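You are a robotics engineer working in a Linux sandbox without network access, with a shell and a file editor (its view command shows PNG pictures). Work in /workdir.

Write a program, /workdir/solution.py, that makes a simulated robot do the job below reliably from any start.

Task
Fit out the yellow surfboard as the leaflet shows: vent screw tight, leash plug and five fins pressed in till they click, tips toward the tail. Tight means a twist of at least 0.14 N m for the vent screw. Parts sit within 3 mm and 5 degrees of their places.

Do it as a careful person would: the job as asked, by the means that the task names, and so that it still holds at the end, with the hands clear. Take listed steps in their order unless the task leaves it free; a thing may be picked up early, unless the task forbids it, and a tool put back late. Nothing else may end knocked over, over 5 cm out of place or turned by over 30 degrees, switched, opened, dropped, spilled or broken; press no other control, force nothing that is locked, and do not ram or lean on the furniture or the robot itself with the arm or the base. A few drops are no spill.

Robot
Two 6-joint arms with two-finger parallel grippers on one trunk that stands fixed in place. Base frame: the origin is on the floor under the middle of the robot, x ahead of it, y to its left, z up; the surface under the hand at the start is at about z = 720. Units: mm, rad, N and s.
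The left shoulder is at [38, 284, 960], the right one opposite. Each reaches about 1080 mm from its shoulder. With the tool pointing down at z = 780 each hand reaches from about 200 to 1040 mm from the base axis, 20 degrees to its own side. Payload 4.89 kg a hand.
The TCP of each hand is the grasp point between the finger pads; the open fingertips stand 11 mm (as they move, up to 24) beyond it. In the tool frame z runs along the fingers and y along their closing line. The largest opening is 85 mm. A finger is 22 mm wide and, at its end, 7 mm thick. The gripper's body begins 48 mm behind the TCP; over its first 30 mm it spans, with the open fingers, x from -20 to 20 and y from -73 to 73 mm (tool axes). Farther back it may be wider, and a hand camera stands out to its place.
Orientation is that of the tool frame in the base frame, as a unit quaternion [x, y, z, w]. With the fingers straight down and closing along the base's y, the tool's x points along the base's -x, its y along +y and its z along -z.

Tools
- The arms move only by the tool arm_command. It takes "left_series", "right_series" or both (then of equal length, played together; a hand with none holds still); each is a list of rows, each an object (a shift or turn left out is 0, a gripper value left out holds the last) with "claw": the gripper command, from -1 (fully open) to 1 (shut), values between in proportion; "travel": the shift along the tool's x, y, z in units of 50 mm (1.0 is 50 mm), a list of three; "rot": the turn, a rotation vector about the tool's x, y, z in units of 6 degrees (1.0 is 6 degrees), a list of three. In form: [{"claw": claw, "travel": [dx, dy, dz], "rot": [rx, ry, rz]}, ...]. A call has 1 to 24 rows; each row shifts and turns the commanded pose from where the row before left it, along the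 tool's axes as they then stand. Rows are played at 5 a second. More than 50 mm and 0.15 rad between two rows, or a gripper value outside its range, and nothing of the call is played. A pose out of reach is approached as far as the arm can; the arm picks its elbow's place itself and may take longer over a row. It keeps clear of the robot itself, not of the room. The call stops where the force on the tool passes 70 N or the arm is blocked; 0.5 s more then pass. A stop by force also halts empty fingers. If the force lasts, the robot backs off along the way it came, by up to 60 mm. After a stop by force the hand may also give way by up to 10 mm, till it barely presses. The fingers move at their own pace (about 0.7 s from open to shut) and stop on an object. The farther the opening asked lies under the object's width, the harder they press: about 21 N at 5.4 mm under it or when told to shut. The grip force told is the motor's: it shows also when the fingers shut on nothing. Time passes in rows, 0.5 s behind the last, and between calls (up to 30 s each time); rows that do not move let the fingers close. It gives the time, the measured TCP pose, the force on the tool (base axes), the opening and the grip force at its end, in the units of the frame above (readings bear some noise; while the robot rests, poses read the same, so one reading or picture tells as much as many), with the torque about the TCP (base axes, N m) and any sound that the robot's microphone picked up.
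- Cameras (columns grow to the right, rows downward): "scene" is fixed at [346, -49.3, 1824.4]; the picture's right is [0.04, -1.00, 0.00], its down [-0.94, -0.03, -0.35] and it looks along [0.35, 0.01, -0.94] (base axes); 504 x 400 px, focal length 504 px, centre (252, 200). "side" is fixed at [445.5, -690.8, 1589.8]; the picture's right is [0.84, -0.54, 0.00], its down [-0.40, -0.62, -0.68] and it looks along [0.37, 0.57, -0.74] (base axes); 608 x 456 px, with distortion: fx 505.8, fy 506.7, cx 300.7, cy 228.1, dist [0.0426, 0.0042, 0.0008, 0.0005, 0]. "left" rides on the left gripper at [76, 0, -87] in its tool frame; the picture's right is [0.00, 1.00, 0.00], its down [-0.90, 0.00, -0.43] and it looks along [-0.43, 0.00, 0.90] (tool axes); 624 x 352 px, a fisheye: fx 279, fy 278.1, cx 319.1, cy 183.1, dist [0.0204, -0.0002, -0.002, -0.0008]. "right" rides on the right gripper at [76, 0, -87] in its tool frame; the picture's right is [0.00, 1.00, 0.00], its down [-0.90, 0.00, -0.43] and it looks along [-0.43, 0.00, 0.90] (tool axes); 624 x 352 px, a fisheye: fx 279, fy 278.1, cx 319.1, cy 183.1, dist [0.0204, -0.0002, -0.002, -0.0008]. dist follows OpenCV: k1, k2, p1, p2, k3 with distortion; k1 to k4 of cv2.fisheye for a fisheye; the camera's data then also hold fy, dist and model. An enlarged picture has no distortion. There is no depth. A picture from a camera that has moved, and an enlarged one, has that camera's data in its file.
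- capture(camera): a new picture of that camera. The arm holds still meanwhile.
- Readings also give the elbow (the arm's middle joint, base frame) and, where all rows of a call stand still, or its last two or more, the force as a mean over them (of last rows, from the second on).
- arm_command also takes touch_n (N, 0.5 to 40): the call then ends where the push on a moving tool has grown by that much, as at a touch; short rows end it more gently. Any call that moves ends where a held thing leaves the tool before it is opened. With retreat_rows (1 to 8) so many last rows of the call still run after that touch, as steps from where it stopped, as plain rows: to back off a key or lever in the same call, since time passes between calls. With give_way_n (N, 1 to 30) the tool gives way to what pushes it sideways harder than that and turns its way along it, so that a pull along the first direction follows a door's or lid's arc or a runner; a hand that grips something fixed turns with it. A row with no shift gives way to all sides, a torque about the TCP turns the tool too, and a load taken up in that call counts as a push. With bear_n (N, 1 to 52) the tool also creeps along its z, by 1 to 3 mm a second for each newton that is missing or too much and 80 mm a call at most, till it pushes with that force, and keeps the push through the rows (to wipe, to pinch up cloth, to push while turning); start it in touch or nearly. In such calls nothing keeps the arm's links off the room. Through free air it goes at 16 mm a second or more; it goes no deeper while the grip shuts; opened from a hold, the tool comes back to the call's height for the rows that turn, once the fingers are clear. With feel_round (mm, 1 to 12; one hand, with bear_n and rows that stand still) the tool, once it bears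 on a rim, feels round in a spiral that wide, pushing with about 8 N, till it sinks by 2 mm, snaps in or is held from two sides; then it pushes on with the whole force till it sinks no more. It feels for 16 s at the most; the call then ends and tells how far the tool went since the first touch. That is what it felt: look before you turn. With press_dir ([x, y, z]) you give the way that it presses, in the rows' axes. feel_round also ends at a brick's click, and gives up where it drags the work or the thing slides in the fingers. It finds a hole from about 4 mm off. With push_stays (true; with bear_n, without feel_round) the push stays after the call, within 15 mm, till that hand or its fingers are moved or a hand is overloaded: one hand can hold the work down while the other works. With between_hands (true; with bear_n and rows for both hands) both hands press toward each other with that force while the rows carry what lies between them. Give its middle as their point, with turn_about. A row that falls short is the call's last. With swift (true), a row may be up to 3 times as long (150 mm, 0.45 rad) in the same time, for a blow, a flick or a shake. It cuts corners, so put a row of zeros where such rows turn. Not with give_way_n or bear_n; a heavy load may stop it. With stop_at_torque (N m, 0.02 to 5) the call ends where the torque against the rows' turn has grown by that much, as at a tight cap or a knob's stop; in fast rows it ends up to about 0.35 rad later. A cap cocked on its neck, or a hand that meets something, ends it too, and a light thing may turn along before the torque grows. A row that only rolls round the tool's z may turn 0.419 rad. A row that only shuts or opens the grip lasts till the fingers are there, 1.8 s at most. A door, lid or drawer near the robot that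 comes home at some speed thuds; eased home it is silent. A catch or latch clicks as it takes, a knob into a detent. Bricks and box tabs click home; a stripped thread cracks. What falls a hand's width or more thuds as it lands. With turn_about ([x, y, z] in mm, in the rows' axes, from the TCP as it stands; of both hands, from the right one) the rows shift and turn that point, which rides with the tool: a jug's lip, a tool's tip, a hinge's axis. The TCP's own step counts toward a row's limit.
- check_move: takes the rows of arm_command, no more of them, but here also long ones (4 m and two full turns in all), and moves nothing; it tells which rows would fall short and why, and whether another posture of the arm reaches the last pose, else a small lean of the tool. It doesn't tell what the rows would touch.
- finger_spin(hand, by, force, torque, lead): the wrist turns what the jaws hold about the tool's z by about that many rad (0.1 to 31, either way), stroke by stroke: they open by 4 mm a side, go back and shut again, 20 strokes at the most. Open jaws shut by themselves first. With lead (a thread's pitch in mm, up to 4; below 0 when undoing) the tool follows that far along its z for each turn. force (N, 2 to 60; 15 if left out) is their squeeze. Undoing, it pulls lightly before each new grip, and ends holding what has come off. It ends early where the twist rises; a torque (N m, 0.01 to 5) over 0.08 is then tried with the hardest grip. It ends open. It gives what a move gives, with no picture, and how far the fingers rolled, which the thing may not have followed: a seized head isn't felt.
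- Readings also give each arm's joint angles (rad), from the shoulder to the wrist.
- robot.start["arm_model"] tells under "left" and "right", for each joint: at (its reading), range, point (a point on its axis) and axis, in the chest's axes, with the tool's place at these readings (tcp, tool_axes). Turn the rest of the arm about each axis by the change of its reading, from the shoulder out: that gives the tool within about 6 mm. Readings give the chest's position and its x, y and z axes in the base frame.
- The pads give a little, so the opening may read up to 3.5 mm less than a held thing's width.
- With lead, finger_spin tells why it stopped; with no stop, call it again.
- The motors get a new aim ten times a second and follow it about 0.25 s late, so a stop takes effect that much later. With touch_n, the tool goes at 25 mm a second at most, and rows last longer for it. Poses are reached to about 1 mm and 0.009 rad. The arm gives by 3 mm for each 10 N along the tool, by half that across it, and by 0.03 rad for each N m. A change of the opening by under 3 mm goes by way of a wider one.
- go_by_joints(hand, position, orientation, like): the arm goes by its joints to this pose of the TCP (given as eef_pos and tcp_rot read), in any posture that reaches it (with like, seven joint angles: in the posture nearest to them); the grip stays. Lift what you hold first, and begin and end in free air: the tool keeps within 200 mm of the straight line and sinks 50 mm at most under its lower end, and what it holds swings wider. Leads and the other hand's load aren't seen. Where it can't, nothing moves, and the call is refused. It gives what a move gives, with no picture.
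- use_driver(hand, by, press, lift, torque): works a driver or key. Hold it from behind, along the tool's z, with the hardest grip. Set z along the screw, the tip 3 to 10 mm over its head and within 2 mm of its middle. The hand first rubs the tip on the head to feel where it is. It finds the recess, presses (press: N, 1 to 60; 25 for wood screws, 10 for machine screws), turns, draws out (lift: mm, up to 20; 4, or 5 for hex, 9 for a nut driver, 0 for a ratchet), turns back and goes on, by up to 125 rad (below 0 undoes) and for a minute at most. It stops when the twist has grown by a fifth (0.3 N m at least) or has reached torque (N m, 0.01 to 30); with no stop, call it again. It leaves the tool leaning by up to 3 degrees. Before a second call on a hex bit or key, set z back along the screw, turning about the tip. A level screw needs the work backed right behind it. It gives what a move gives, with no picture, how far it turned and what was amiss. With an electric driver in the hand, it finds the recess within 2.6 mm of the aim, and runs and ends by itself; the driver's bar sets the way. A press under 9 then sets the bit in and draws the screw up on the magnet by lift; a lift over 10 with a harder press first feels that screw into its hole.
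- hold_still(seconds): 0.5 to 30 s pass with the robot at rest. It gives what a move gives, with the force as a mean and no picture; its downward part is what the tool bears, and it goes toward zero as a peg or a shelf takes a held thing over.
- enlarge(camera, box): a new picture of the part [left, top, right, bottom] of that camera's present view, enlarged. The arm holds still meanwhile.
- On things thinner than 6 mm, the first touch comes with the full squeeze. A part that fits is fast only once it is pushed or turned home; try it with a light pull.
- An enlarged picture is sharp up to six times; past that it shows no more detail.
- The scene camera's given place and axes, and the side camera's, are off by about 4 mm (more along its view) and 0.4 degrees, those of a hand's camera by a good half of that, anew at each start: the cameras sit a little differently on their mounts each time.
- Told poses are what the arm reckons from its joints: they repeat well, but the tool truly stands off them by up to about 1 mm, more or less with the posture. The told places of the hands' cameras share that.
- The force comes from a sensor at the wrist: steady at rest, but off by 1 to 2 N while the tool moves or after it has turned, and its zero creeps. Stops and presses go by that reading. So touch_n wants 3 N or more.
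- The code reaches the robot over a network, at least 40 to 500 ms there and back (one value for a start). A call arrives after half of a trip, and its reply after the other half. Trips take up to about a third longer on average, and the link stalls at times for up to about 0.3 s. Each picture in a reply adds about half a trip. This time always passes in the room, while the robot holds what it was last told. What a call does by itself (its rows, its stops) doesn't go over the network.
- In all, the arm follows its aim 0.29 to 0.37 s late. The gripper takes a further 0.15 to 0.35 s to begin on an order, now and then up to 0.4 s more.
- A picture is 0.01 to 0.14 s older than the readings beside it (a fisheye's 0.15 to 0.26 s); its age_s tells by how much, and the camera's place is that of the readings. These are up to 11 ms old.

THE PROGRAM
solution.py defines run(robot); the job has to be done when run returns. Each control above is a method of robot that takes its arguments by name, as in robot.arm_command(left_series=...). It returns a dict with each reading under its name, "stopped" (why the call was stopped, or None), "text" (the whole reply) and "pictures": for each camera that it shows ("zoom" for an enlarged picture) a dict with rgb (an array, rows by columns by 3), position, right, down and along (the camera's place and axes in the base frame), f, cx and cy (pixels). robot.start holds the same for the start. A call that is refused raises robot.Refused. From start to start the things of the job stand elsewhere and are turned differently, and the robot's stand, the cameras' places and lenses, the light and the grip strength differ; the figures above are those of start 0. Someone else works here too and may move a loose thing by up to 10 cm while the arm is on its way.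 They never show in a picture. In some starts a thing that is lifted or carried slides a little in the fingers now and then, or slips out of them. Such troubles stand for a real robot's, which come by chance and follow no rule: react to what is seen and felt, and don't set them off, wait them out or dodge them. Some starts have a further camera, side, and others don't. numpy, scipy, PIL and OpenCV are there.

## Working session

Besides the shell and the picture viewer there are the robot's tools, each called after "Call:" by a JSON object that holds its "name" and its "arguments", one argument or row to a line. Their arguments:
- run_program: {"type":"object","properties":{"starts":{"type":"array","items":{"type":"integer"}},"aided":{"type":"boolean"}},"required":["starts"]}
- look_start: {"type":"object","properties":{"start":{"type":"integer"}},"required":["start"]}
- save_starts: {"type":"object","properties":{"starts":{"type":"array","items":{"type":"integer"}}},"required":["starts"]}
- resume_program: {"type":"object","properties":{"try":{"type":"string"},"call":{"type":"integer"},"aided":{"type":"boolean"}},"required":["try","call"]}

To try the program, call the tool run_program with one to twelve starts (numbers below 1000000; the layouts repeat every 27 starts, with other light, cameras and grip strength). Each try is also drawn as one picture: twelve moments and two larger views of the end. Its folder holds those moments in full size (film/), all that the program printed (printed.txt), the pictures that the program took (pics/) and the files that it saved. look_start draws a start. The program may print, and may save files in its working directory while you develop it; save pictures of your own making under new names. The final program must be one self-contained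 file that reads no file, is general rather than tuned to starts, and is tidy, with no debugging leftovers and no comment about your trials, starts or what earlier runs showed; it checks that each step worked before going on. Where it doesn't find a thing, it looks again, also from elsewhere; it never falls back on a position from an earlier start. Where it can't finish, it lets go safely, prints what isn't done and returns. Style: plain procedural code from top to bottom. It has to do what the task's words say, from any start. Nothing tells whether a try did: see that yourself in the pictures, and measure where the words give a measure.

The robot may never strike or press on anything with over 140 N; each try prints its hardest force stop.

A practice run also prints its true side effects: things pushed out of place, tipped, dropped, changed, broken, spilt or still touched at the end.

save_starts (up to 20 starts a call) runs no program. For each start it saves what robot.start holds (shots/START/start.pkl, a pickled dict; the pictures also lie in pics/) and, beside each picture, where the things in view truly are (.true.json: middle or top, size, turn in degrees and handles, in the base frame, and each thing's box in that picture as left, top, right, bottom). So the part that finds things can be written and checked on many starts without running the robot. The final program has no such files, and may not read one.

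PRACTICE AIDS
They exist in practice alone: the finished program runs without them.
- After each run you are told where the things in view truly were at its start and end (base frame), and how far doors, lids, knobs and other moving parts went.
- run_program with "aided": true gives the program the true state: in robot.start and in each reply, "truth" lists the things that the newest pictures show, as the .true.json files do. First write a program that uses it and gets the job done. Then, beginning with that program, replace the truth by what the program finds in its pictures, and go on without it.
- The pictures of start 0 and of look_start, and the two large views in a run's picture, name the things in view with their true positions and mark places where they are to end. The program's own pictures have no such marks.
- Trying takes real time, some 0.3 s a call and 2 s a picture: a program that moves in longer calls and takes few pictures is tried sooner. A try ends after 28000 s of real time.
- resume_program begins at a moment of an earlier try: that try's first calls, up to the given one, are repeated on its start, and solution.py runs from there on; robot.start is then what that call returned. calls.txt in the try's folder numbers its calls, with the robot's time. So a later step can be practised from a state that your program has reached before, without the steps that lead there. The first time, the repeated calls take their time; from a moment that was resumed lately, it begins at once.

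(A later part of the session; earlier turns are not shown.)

View /workdir/dev/m1.png

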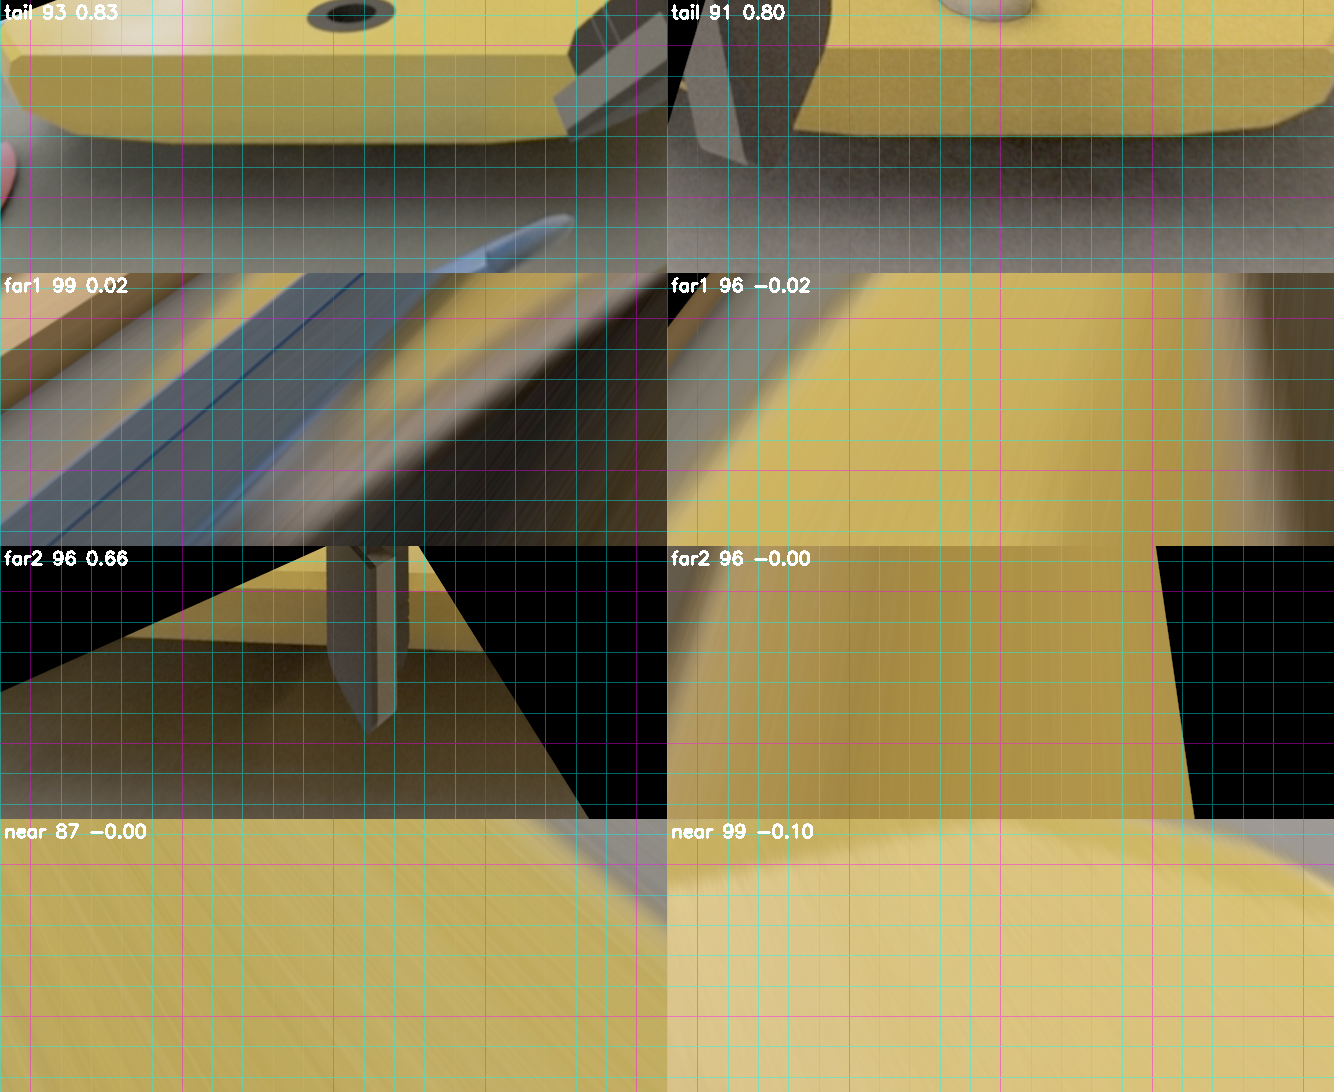

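```bash
cd /workdir; ls; ls dev; wc -l dev/p[0-9]_*.py
```

```text
__pycache__
dev
pics
runs
shots
solution.py
start0
base.py
big.pkl
boards.pkl
dbg.py
drop.py
e1.py
e2.py
e3.py
e4.py
e5.py
e6.py
e7.py
e8.py
ed.py
fin0.pkl
fin1.pkl
kin.py
leaf.pkl
lib.py
log.py
m1.png
m2.png
m3.png
mk
mock.py
mont.py
p0_head.py
p1_io.py
p2_shapes.py
p3_fit.py
p4_move.py
p5_find.py
p6_locate.py
p7_plan.py
p8_handle.py
p9_run.py
sumry.sh
t1.py
t10.py
t11.py
t12.py
t13.py
t14.py
t15.py
t16.py
t17.py
t18.py
t19.py
t2.py
t20.py
t21.py
t22.py
t23.py
t24.py
t3.py
t4.py
t5.py
t6.py
t7.py
t8.py
t9.py
tr.py
vis.py
x6.py
  158 dev/p0_head.py
  134 dev/p1_io.py
  139 dev/p2_shapes.py
  261 dev/p3_fit.py
  248 dev/p4_move.py
  151 dev/p5_find.py
  261 dev/p6_locate.py
  279 dev/p7_plan.py
  321 dev/p8_handle.py
   82 dev/p9_run.py
 2034 total
```

```bash
cd /workdir/dev; cat p0_head.py p1_io.py p2_shapes.py
```

```text
"""Fits out the surfboard in the leaflet's order: vent screw, leash plug, small, medium and large fins.

Units are mm, rad, N. A pose is a 4 x 4 matrix in the robot's base frame.
"""
from collections import Counter
from functools import lru_cache
from heapq import heappop, heappush
from itertools import islice, product

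import cv2
import numpy as np
from scipy import ndimage
from scipy.spatial import ConvexHull
from scipy.spatial.distance import cdist
from scipy.spatial.transform import Rotation

HANDS = ("left", "right")
OTHER = {"left": "right", "right": "left"}
SIDE = {"left": 1, "right": -1}
X, Y, Z = np.eye(3)

# What the program knows at the moment: readings, commanded poses, where things are.
reading = {}
commanded = {}
world = {}


class Trouble(Exception):
    """A step did not work; the caller looks again and tries anew."""


# ---------------------------------------------------------------- geometry

def unit(v):
    v = np.asarray(v, float)
    return v / np.maximum(np.linalg.norm(v, axis=-1, keepdims=True), 1e-12)


def make_pose(position=(0, 0, 0), rotation=np.eye(3)):
    pose = np.eye(4)
    pose[:3, :3], pose[:3, 3] = rotation, position
    return pose


def turn(axis, degrees):
    return make_pose(rotation=Rotation.from_rotvec(unit(axis) * np.radians(degrees)).as_matrix())


def shifted(pose, by):
    return make_pose(pose[:3, 3] + by, pose[:3, :3])


def nudged(pose, step):
    """The pose shifted by step[:3] and turned by the rotation vector step[3:], both in its own axes."""
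    return pose @ make_pose(step[:3], Rotation.from_rotvec(step[3:]).as_matrix())


def inverse(pose):
    return make_pose(-pose[:3, :3].T @ pose[:3, 3], pose[:3, :3].T)


def apply(pose, points):
    return np.asarray(points, float) @ pose[:3, :3].T + pose[:3, 3]


def frame(position, z_axis, y_hint):
    """The pose with this z axis whose y axis comes nearest to the hint."""
    z_axis = unit(z_axis)
    x_axis = unit(np.cross(y_hint, z_axis))
    return make_pose(position, np.stack([x_axis, np.cross(z_axis, x_axis), z_axis], 1))


def heading(degrees):
    return np.array([np.cos(np.radians(degrees)), np.sin(np.radians(degrees)), 0.0])


def bearing(azimuth, elevation):
    return np.cos(np.radians(elevation)) * heading(azimuth) + np.sin(np.radians(elevation)) * Z


def difference(a, b):
    """Shift and rotation vector, in base axes, that take pose a to pose b."""
    return b[:3, 3] - a[:3, 3], Rotation.from_matrix(b[:3, :3] @ a[:3, :3].T).as_rotvec()


def apart(a, b):
    shift, twist = difference(a, b)
    return np.linalg.norm(shift), np.degrees(np.linalg.norm(twist))


def angle_between(a, b):
    return np.degrees(np.arccos(np.clip(unit(a) @ unit(b), -1, 1)))


def line(start, goal, step, turn_step=0.13):
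    """Poses on the straight way from start (left out) to goal."""
    shift, twist = difference(start, goal)
    count = int(max(1, np.ceil(np.linalg.norm(shift) / step), np.ceil(np.linalg.norm(twist) / turn_step)))
    return [make_pose(start[:3, 3] + shift * k / count,
                      Rotation.from_rotvec(twist * k / count).as_matrix() @ start[:3, :3])
            for k in range(1, count + 1)]


# ---------------------------------------------------------------- arm kinematics

UPPER_ARM, FOREARM, WRIST_ASIDE, WRIST_AHEAD, WRIST_TO_TCP = 425.0, 392.0, 134.0, 100.0, 242.0
# Base turn, shoulder, elbow, wrist pitch, wrist yaw, roll; with a margin to the stops and singularities.
JOINT_LOW = np.array([-1.9, -1.2, 0.15, -1.0, 0.3, -2.9])
JOINT_HIGH = np.array([1.9, 1.8, 2.6, 4.6, 2.84, 2.9])


def arm_base(hand):
    return np.array([60.0, 420.0 * SIDE[hand], 960.0])


def joints_for(hand, pose):
    """The joint angles for a pose of the tool with the elbow up, or None if it is out of reach."""
    side = SIDE[hand]
    tool_x, tool_z = pose[:3, 0], pose[:3, 2]
    wx, wy, wz = pose[:3, 3] - WRIST_TO_TCP * tool_z - arm_base(hand)
    radius = np.hypot(wx, wy)
    if radius < 2 * WRIST_ASIDE:
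        return None
    azimuth = np.arctan2(wy, wx) + side * np.arcsin(WRIST_ASIDE / radius)
    c, s = np.cos(azimuth), np.sin(azimuth)
    pitch = np.arctan2(-(tool_z[0] * c + tool_z[1] * s), -tool_z[2])
    yaw = np.pi / 2 + side * np.arcsin(np.clip(tool_z[1] * c - tool_z[0] * s, -1, 1))
    ahead = np.array([c * np.cos(pitch), s * np.cos(pitch), -np.sin(pitch)])
    roll = -side * np.arctan2(pose[:3, 1] @ ahead, -tool_x @ ahead)
    out = wx * c + wy * s - WRIST_AHEAD * np.cos(pitch)
    up = wz + WRIST_AHEAD * np.sin(pitch)
    bend = (out ** 2 + up ** 2 - UPPER_ARM ** 2 - FOREARM ** 2) / (2 * UPPER_ARM * FOREARM)
    if abs(bend) > 1:
        return None
    elbow = np.arccos(bend)
    shoulder = np.arctan2(out, up) - np.arctan2(FOREARM * np.sin(elbow), UPPER_ARM + FOREARM * np.cos(elbow))
    joints = np.array([-side * azimuth, shoulder, elbow, shoulder + elbow - pitch, yaw, roll])
    return joints if np.all((joints > JOINT_LOW) & (joints < JOINT_HIGH)) else None


def arm_frames(hand, joints):
    """The tool's pose and the corner points of the arm, from the shoulder to the flange."""
    side = SIDE[hand]
    base_turn, shoulder, elbow, wrist, yaw, roll = joints
    out = np.array([np.cos(base_turn), -side * np.sin(base_turn), 0.0])
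    inward = -side * np.array([-out[1], out[0], 0.0])
    pitch = shoulder + elbow - wrist
    ahead = out * np.cos(pitch) - Z * np.sin(pitch)
    tool_z = (-Z * np.cos(pitch) - out * np.sin(pitch)) * np.sin(yaw) + inward * np.cos(yaw)
    tool_x = -ahead * np.cos(roll) + side * np.cross(tool_z, ahead) * np.sin(roll)
    at_elbow = arm_base(hand) + UPPER_ARM * (out * np.sin(shoulder) + Z * np.cos(shoulder))
    at_wrist = at_elbow + FOREARM * (out * np.sin(shoulder + elbow) + Z * np.cos(shoulder + elbow))
    centre = at_wrist + WRIST_ASIDE * inward + WRIST_AHEAD * ahead
    corners = np.array([arm_base(hand) + 138 * inward, at_elbow + 138 * inward, at_elbow + 7 * inward,
                        at_wrist + 7 * inward, at_wrist + WRIST_ASIDE * inward, centre, centre + 100 * tool_z])
    rotation = np.stack([tool_x, np.cross(tool_z, tool_x), tool_z], 1)
    return make_pose(centre + WRIST_TO_TCP * tool_z, rotation), corners


# ---------------------------------------------------------------- commands and readings

def note(reply):
    reading.update({key: value for key, value in reply.items() if key != "pictures"})
    heard = " ".join(line for line in reply["text"].splitlines() if line.startswith("heard"))
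    reading["clicks"] = reading.get("clicks", 0) + ("snap" in heard or "click" in heard)
    return reply


def tool_pose(hand):
    return make_pose(reading[hand + "_eef_pos"], Rotation.from_quat(reading[hand + "_tcp_rot"]).as_matrix())


def arm_joints(hand):
    return np.delete(np.array(reading[hand + "_joint angles"], float), 2)


def gap(hand):
    return reading[hand + "_finger_gap"]


def force(hand):
    return np.array(reading[hand + "_contact_force"], float)


def claw(width):
    return float(np.clip(1 - 2 * width / 85, -1, 1))


def follow(robot, paths, widths=None, **options):
    """Plays each hand's list of poses, all hands together. Gives why the robot stopped, or None."""
    count = max(len(path) for path in paths.values())
    for first in range(0, count, 24):
        series = {}
        for hand, path in paths.items():
            rows = []
            for k in range(first, min(first + 24, count)):
                pose = path[min(k, len(path) - 1)]
                step, commanded[hand] = inverse(commanded[hand]) @ pose, pose
                rows.append({"travel": (step[:3, 3] / 50).tolist(),
                             "rot": (Rotation.from_matrix(step[:3, :3]).as_rotvec(degrees=True) / 6).tolist()})
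                if widths and hand in widths:
                    rows[-1]["claw"] = claw(widths[hand])
            series[hand + "_series"] = rows
        reply = note(robot.arm_command(**series, **options))
        if reply["stopped"] or "bear_n" in options or "give_way_n" in options:
            commanded.update({hand: tool_pose(hand) for hand in paths})
        if reply["stopped"]:
            return reply["stopped"]
    return None


def set_fingers(robot, hand, width):
    follow(robot, {hand: [commanded[hand]]}, {hand: width})


def joint_line(hand, start, goal, step):
    """Tool poses on the straight way in joint space, no more than step apart."""
    count = 1
    while True:
        poses = [arm_frames(hand, start + (goal - start) * k / count)[0] for k in range(count + 1)]
        sizes = np.array([apart(a, b) for a, b in zip(poses, poses[1:])]) / [step, 7.5]
        if sizes.max() <= 1:
            return poses[1:]
        count = max(count + 1, int(count * sizes.max()))


# ---------------------------------------------------------------- cameras

CAMERA_IN_TOOL = make_pose([76.0, 0.0, -87.0], np.array([[0, 1, 0], [-0.9035, 0, -0.4286], [-0.4286, 0, 0.9035]]).T)


def as_view(picture, camera):
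    """A picture with the pose that its camera is told to have, and the one it is found to have."""
    told = make_pose(picture["position"], np.stack([picture[key] for key in ("right", "down", "along")], 1))
    return dict(picture, camera=camera, told=told, pose=nudged(told, world["mount"].get(camera, np.zeros(6))))


def project(view, points):
    local = (np.asarray(points, float) - view["pose"][:3, 3]) @ view["pose"][:3, :3]
    x, y, z = local[..., 0], local[..., 1], local[..., 2]
    if view.get("model") == "fisheye":
        off_axis = np.maximum(np.hypot(x, y), 1e-9)
        theta = np.arctan2(off_axis, z)
        scale = theta * np.polyval(np.append(view["dist"][::-1], 1), theta ** 2) / off_axis
    else:
        scale = 1 / np.maximum(z, 1e-3)
        if view.get("model") == "radial":
            r2 = np.minimum((x * x + y * y) * scale ** 2, 4)
            scale = scale * (1 + view["dist"][0] * r2 + view["dist"][1] * r2 ** 2)
    return np.stack([view["cx"] - 0.5 + view["f"] * x * scale,
                     view["cy"] - 0.5 + view.get("fy", view["f"]) * y * scale], -1)


def capture(robot, camera):
    return as_view(note(robot.capture(camera=camera))["pictures"][camera], camera)


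def present_view(camera):
    """The camera's geometry as it stands now, without a new picture."""
    view = world["lens"][camera]
    if camera in HANDS:
        return dict(view, pose=nudged(tool_pose(camera) @ CAMERA_IN_TOOL, world["mount"][camera]))
    return view


def close_up(robot, camera, centre, radius):
    """An enlarged picture of a ball of space."""
    view = present_view(camera)
    height, width = view["rgb"].shape[:2]
    pixels = project(view, centre + radius * np.vstack([view["pose"][:3, :2].T, -view["pose"][:3, :2].T]))
    low = np.clip(np.minimum(pixels.min(0), pixels.mean(0) - 25), 0, [width - 50, height - 50])
    high = np.clip(np.maximum(pixels.max(0), low + 50), 50, [width, height])
    box = [int(value) for value in (*low, *high)]
    return as_view(note(robot.enlarge(camera=camera, box=box))["pictures"]["zoom"], camera)


def looking(eye, target, camera_side):
    """The tool pose that puts the hand's camera at eye, aimed at target, on that side of the hand."""
    along = unit(np.asarray(target, float) - eye)
    return frame(eye, along, -np.asarray(camera_side, float)) @ inverse(CAMERA_IN_TOOL)


def begin(robot):
    note(robot.start)
    commanded.update({hand: tool_pose(hand) for hand in HANDS})
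    world.update(board=None, holder=None, leaflet=None, board_by={}, holds=dict.fromkeys(HANDS),
                 mount={hand: np.zeros(6) for hand in HANDS})
    stock = [(kind, None) for kind in ROUNDS] + [(kind, slot) for slot, (kind, _) in enumerate(HOLDER_SLOTS)]
    world["parts"] = [{"kind": kind, "slot": slot, "pose": None, "sure": False, "fast": False, "fitted": False,
                       "tried": Counter()} for kind, slot in stock]
    world["lens"] = {camera: as_view(picture, camera) for camera, picture in robot.start["pictures"].items()}


# ---------------------------------------------------------------- shapes of the things
# Board frame: origin in the leash socket on the deck, x toward the tail, z up.
# Part frames: origin on the face that seats on the deck, z up; x toward a fin's tip or along the plug's bar.

TABLE_Z, HOLDER_TOP, DECK_Z = 720.0, 742.0, 782.0
TAB_DEPTH = 14.0
FINS = {"small fin": (52.0, 60.0), "medium fin": (72.0, 85.0), "large fin": (90.0, 102.0)}  # tab length, height
ROUNDS = {"vent screw": (13.7, 14.0, 4.7, 11.0), "leash plug": (16.0, 12.0, 9.0, 13.0)}  # head r, h; shank r, length
RIMS = {"vent screw": ((13.4, 13.4), (3.9, -11)), "leash plug": ((11, 12), (7.4, -13))}  # r, z of the rims on both ends
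STEPS = [("vent screw", -238, 0), ("leash plug", 0, 0), ("small fin", -83, 0), ("medium fin", -113, 98),
         ("medium fin", -113, -98), ("large fin", -238, 145), ("large fin", -238, -145)]
HOLDER_SLOTS = [("small fin", -100), ("medium fin", -50), ("medium fin", 0), ("large fin", 50), ("large fin", 100)]
HOLDER_SIZE, HOLDER_SLOT_X = (190.0, 250.0), -25.0
BOARD_RAIL = [(31, 102), (10, 122), (-30, 137), (-110, 158), (-200, 176), (-300, 193), (-540, 212), (-1200, 212)]
BOARD_OUTLINE = np.array([[x, y, 0] for x, y in BOARD_RAIL] + [[x, -y, 0] for x, y in BOARD_RAIL[::-1]], float)
# Height, leading edge and trailing edge of a blade, as shares of its height and of its root's length.
BLADE = np.array([[0, -0.003, 1.005], [0.1, 0.007, 0.931], [0.2, 0.033, 0.874], [0.3, 0.076, 0.837],
                  [0.4, 0.135, 0.828], [0.5, 0.208, 0.837], [0.6, 0.302, 0.87], [0.7, 0.418, 0.923],
                  [0.8, 0.56, 0.99], [0.88, 0.70, 1.05], [0.94, 0.84, 1.088], [1, 1.08, 1.108]])


def ring(radius, z, count=32):
    angles = np.linspace(0, 2 * np.pi, count, endpoint=False)
    return np.stack([radius * np.cos(angles), radius * np.sin(angles), np.full(count, float(z))], 1)


def plate(length, width, z):
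    return np.array([[x * length / 2, y * width / 2, z] for x, y in ((1, 1), (-1, 1), (-1, -1), (1, -1))], float)


def sheet(ups, acrosses):
    """Points on the leaning leaflet, so far up from and so far along its lower edge."""
    return np.array([[0.454 * up, across, 0.891 * up] for up in ups for across in acrosses])


def blade_edges(kind, z):
    """x of the leading and of the trailing edge at this height over the root."""
    tab, height = FINS[kind]
    return [(np.interp(z / height, BLADE[:, 0], BLADE[:, k]) - 0.5) * (tab + 11) for k in (1, 2)]


def fin_area(kind, spacing):
    """Evenly spread points on a fin's middle plane, and its area."""
    tab, height = FINS[kind]
    xs, zs = np.meshgrid(np.arange(-tab, tab, spacing), np.arange(spacing / 2 - TAB_DEPTH, height, spacing))
    front, rear = blade_edges(kind, zs)
    inside = np.where(zs > 0, (xs > front) & (xs < rear), np.abs(xs) < tab / 2)
    return np.stack([xs, 0 * xs, zs], -1)[inside], inside.sum() * spacing ** 2


def depth_of(kind):
    """How far a part reaches into its socket."""
    return TAB_DEPTH if kind in FINS else ROUNDS[kind][3]


def make_shape(kind):
    """A part as a list of convex pieces, each given by its corners."""
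    if kind in FINS:
        tab, height = FINS[kind]
        sections = []
        for share in BLADE[:, 0]:
            front, rear = blade_edges(kind, share * height)
            sections.append(np.array([[front + along * (rear - front), side * wide * (3.5 - 1.5 * share), share * height]
                                      for along, wide in ((0, 0.1), (0.08, 0.7), (0.35, 1), (1, 0.1)) for side in (1, -1)]))
        foot = np.vstack([plate(tab, 7, 0), plate(tab, 7, 1.2 - TAB_DEPTH), plate(tab - 2.4, 4.6, -TAB_DEPTH)])
        return [foot] + [np.vstack(pair) for pair in zip(sections, sections[1:])]
    radius, height, shank, length = ROUNDS[kind]
    if kind == "vent screw":
        return [np.vstack([ring(radius - 0.8, 0), ring(radius, 1), ring(radius, height - 1), ring(radius - 0.8, height)]),
                np.vstack([ring(shank, 0), ring(shank, 2 - length), ring(3.9, -length)])]
    return [np.vstack([ring(radius, 0), ring(radius, height - 2), ring(radius - 0.6, height - 0.6), ring(radius - 2, height)]),
            np.vstack([ring(shank, 0), ring(shank, 2 - length), ring(shank - 1.6, -length)])]


def make_flange(kind):
    if kind in FINS:
        return plate(FINS[kind][0] + 16.7, 23.9, 0)
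    return ring(12.2 if kind == "vent screw" else 16.15, 0)


SHAPES = {kind: make_shape(kind) for kind in (*FINS, *ROUNDS)}
STRAP = [plate(50, 44, 2) + [-379, y, 0] for y in range(-200, 201, 40)]
FLANGES = [make_flange(kind) + [x, y, 0] for kind, x, y in STEPS]


def seat(step, hand=None):
    """Where the part of a step belongs, as that hand reckons it."""
    _, x, y = STEPS[step]
    return world["board_by"].get(hand, world["board"]) @ make_pose([x, y, 0])


# ---------------------------------------------------------------- shape of the robot, as balls (x, y, z, radius)

def fingertip(width):
    """How far the fingertips stand beyond the TCP at this opening."""
    return np.sqrt(57 ** 2 - (width / 2 - 6.2) ** 2) - 33


def bar(start, end, radius, spacing=1.3):
    count = int(np.ceil(np.linalg.norm(np.subtract(end, start)) / (spacing * radius))) + 1
    return np.column_stack([np.linspace(start, end, count), np.full(count, float(radius))])


@lru_cache(maxsize=None)
def hand_balls(width):
    """The hand in its tool frame; the fourth number of a ball is its radius."""
    half, tip = width / 2, fingertip(width)
    knuckle = np.interp(width, [0, 20, 45, 85], [-68, -72, -79, -92])
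    bars = [bar([0, 0, -112], [0, 0, -150], 41), bar([0, -20, -84], [0, 20, -84], 24), bar([0, -12, -63], [0, 12, -63], 17),
            bar([-40, 0, -95], [-40, 0, -110], 21), bar([40, 0, -120], [70, 0, -105], 10), bar([85, 0, -100], [85, 0, -100], 23)]
    for side in (1, -1):
        for x in (-7.5, 0, 7.5):
            bars.append(bar([x, side * (half + 3.5), tip - 3.5], [x, side * (half + 3.5), tip - 36], 3.5, 1.6))
        for x in (-3, 3):
            bars.append(bar([x, side * (half + 8.5), tip - 11], [x, side * (half + 8.5), tip - 38], 5))
        for x in (-7, 7):
            bars.append(bar([x, side * (half + 9), tip - 45], [x, side * (half + 23), tip - 48], 8.5))
            bars.append(bar([x * 1.6, side * (half + 8), tip - 52], [x * 1.6, side * 15, -72], 8))
        bars.append(bar([0, side * (half + 25), tip - 50], [0, side * 63, knuckle], 10))
    return np.vstack(bars)


def placed(pose, balls):
    return np.column_stack([apply(pose, balls[:, :3]), balls[:, 3]])


def arm_balls(corners):
    """Upper arm, forearm and wrist between the arm's corner points."""
    _, shoulder_end, elbow, wrist_start, wrist_bend, centre, flange = corners
    aside, ahead, along = unit(wrist_bend - wrist_start), unit(centre - wrist_bend), unit(flange - centre)
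    return np.vstack([bar(corners[0], shoulder_end, 65), bar(shoulder_end, elbow, 70), bar(elbow, wrist_start, 50, 1),
                      bar(wrist_start - 20 * aside, wrist_bend, 50), bar(wrist_bend - 20 * ahead, centre, 50),
                      bar(centre - 20 * along, flange - 25 * along, 50)])


def hand_now(hand):
    return placed(tool_pose(hand), hand_balls(round(gap(hand))))
```

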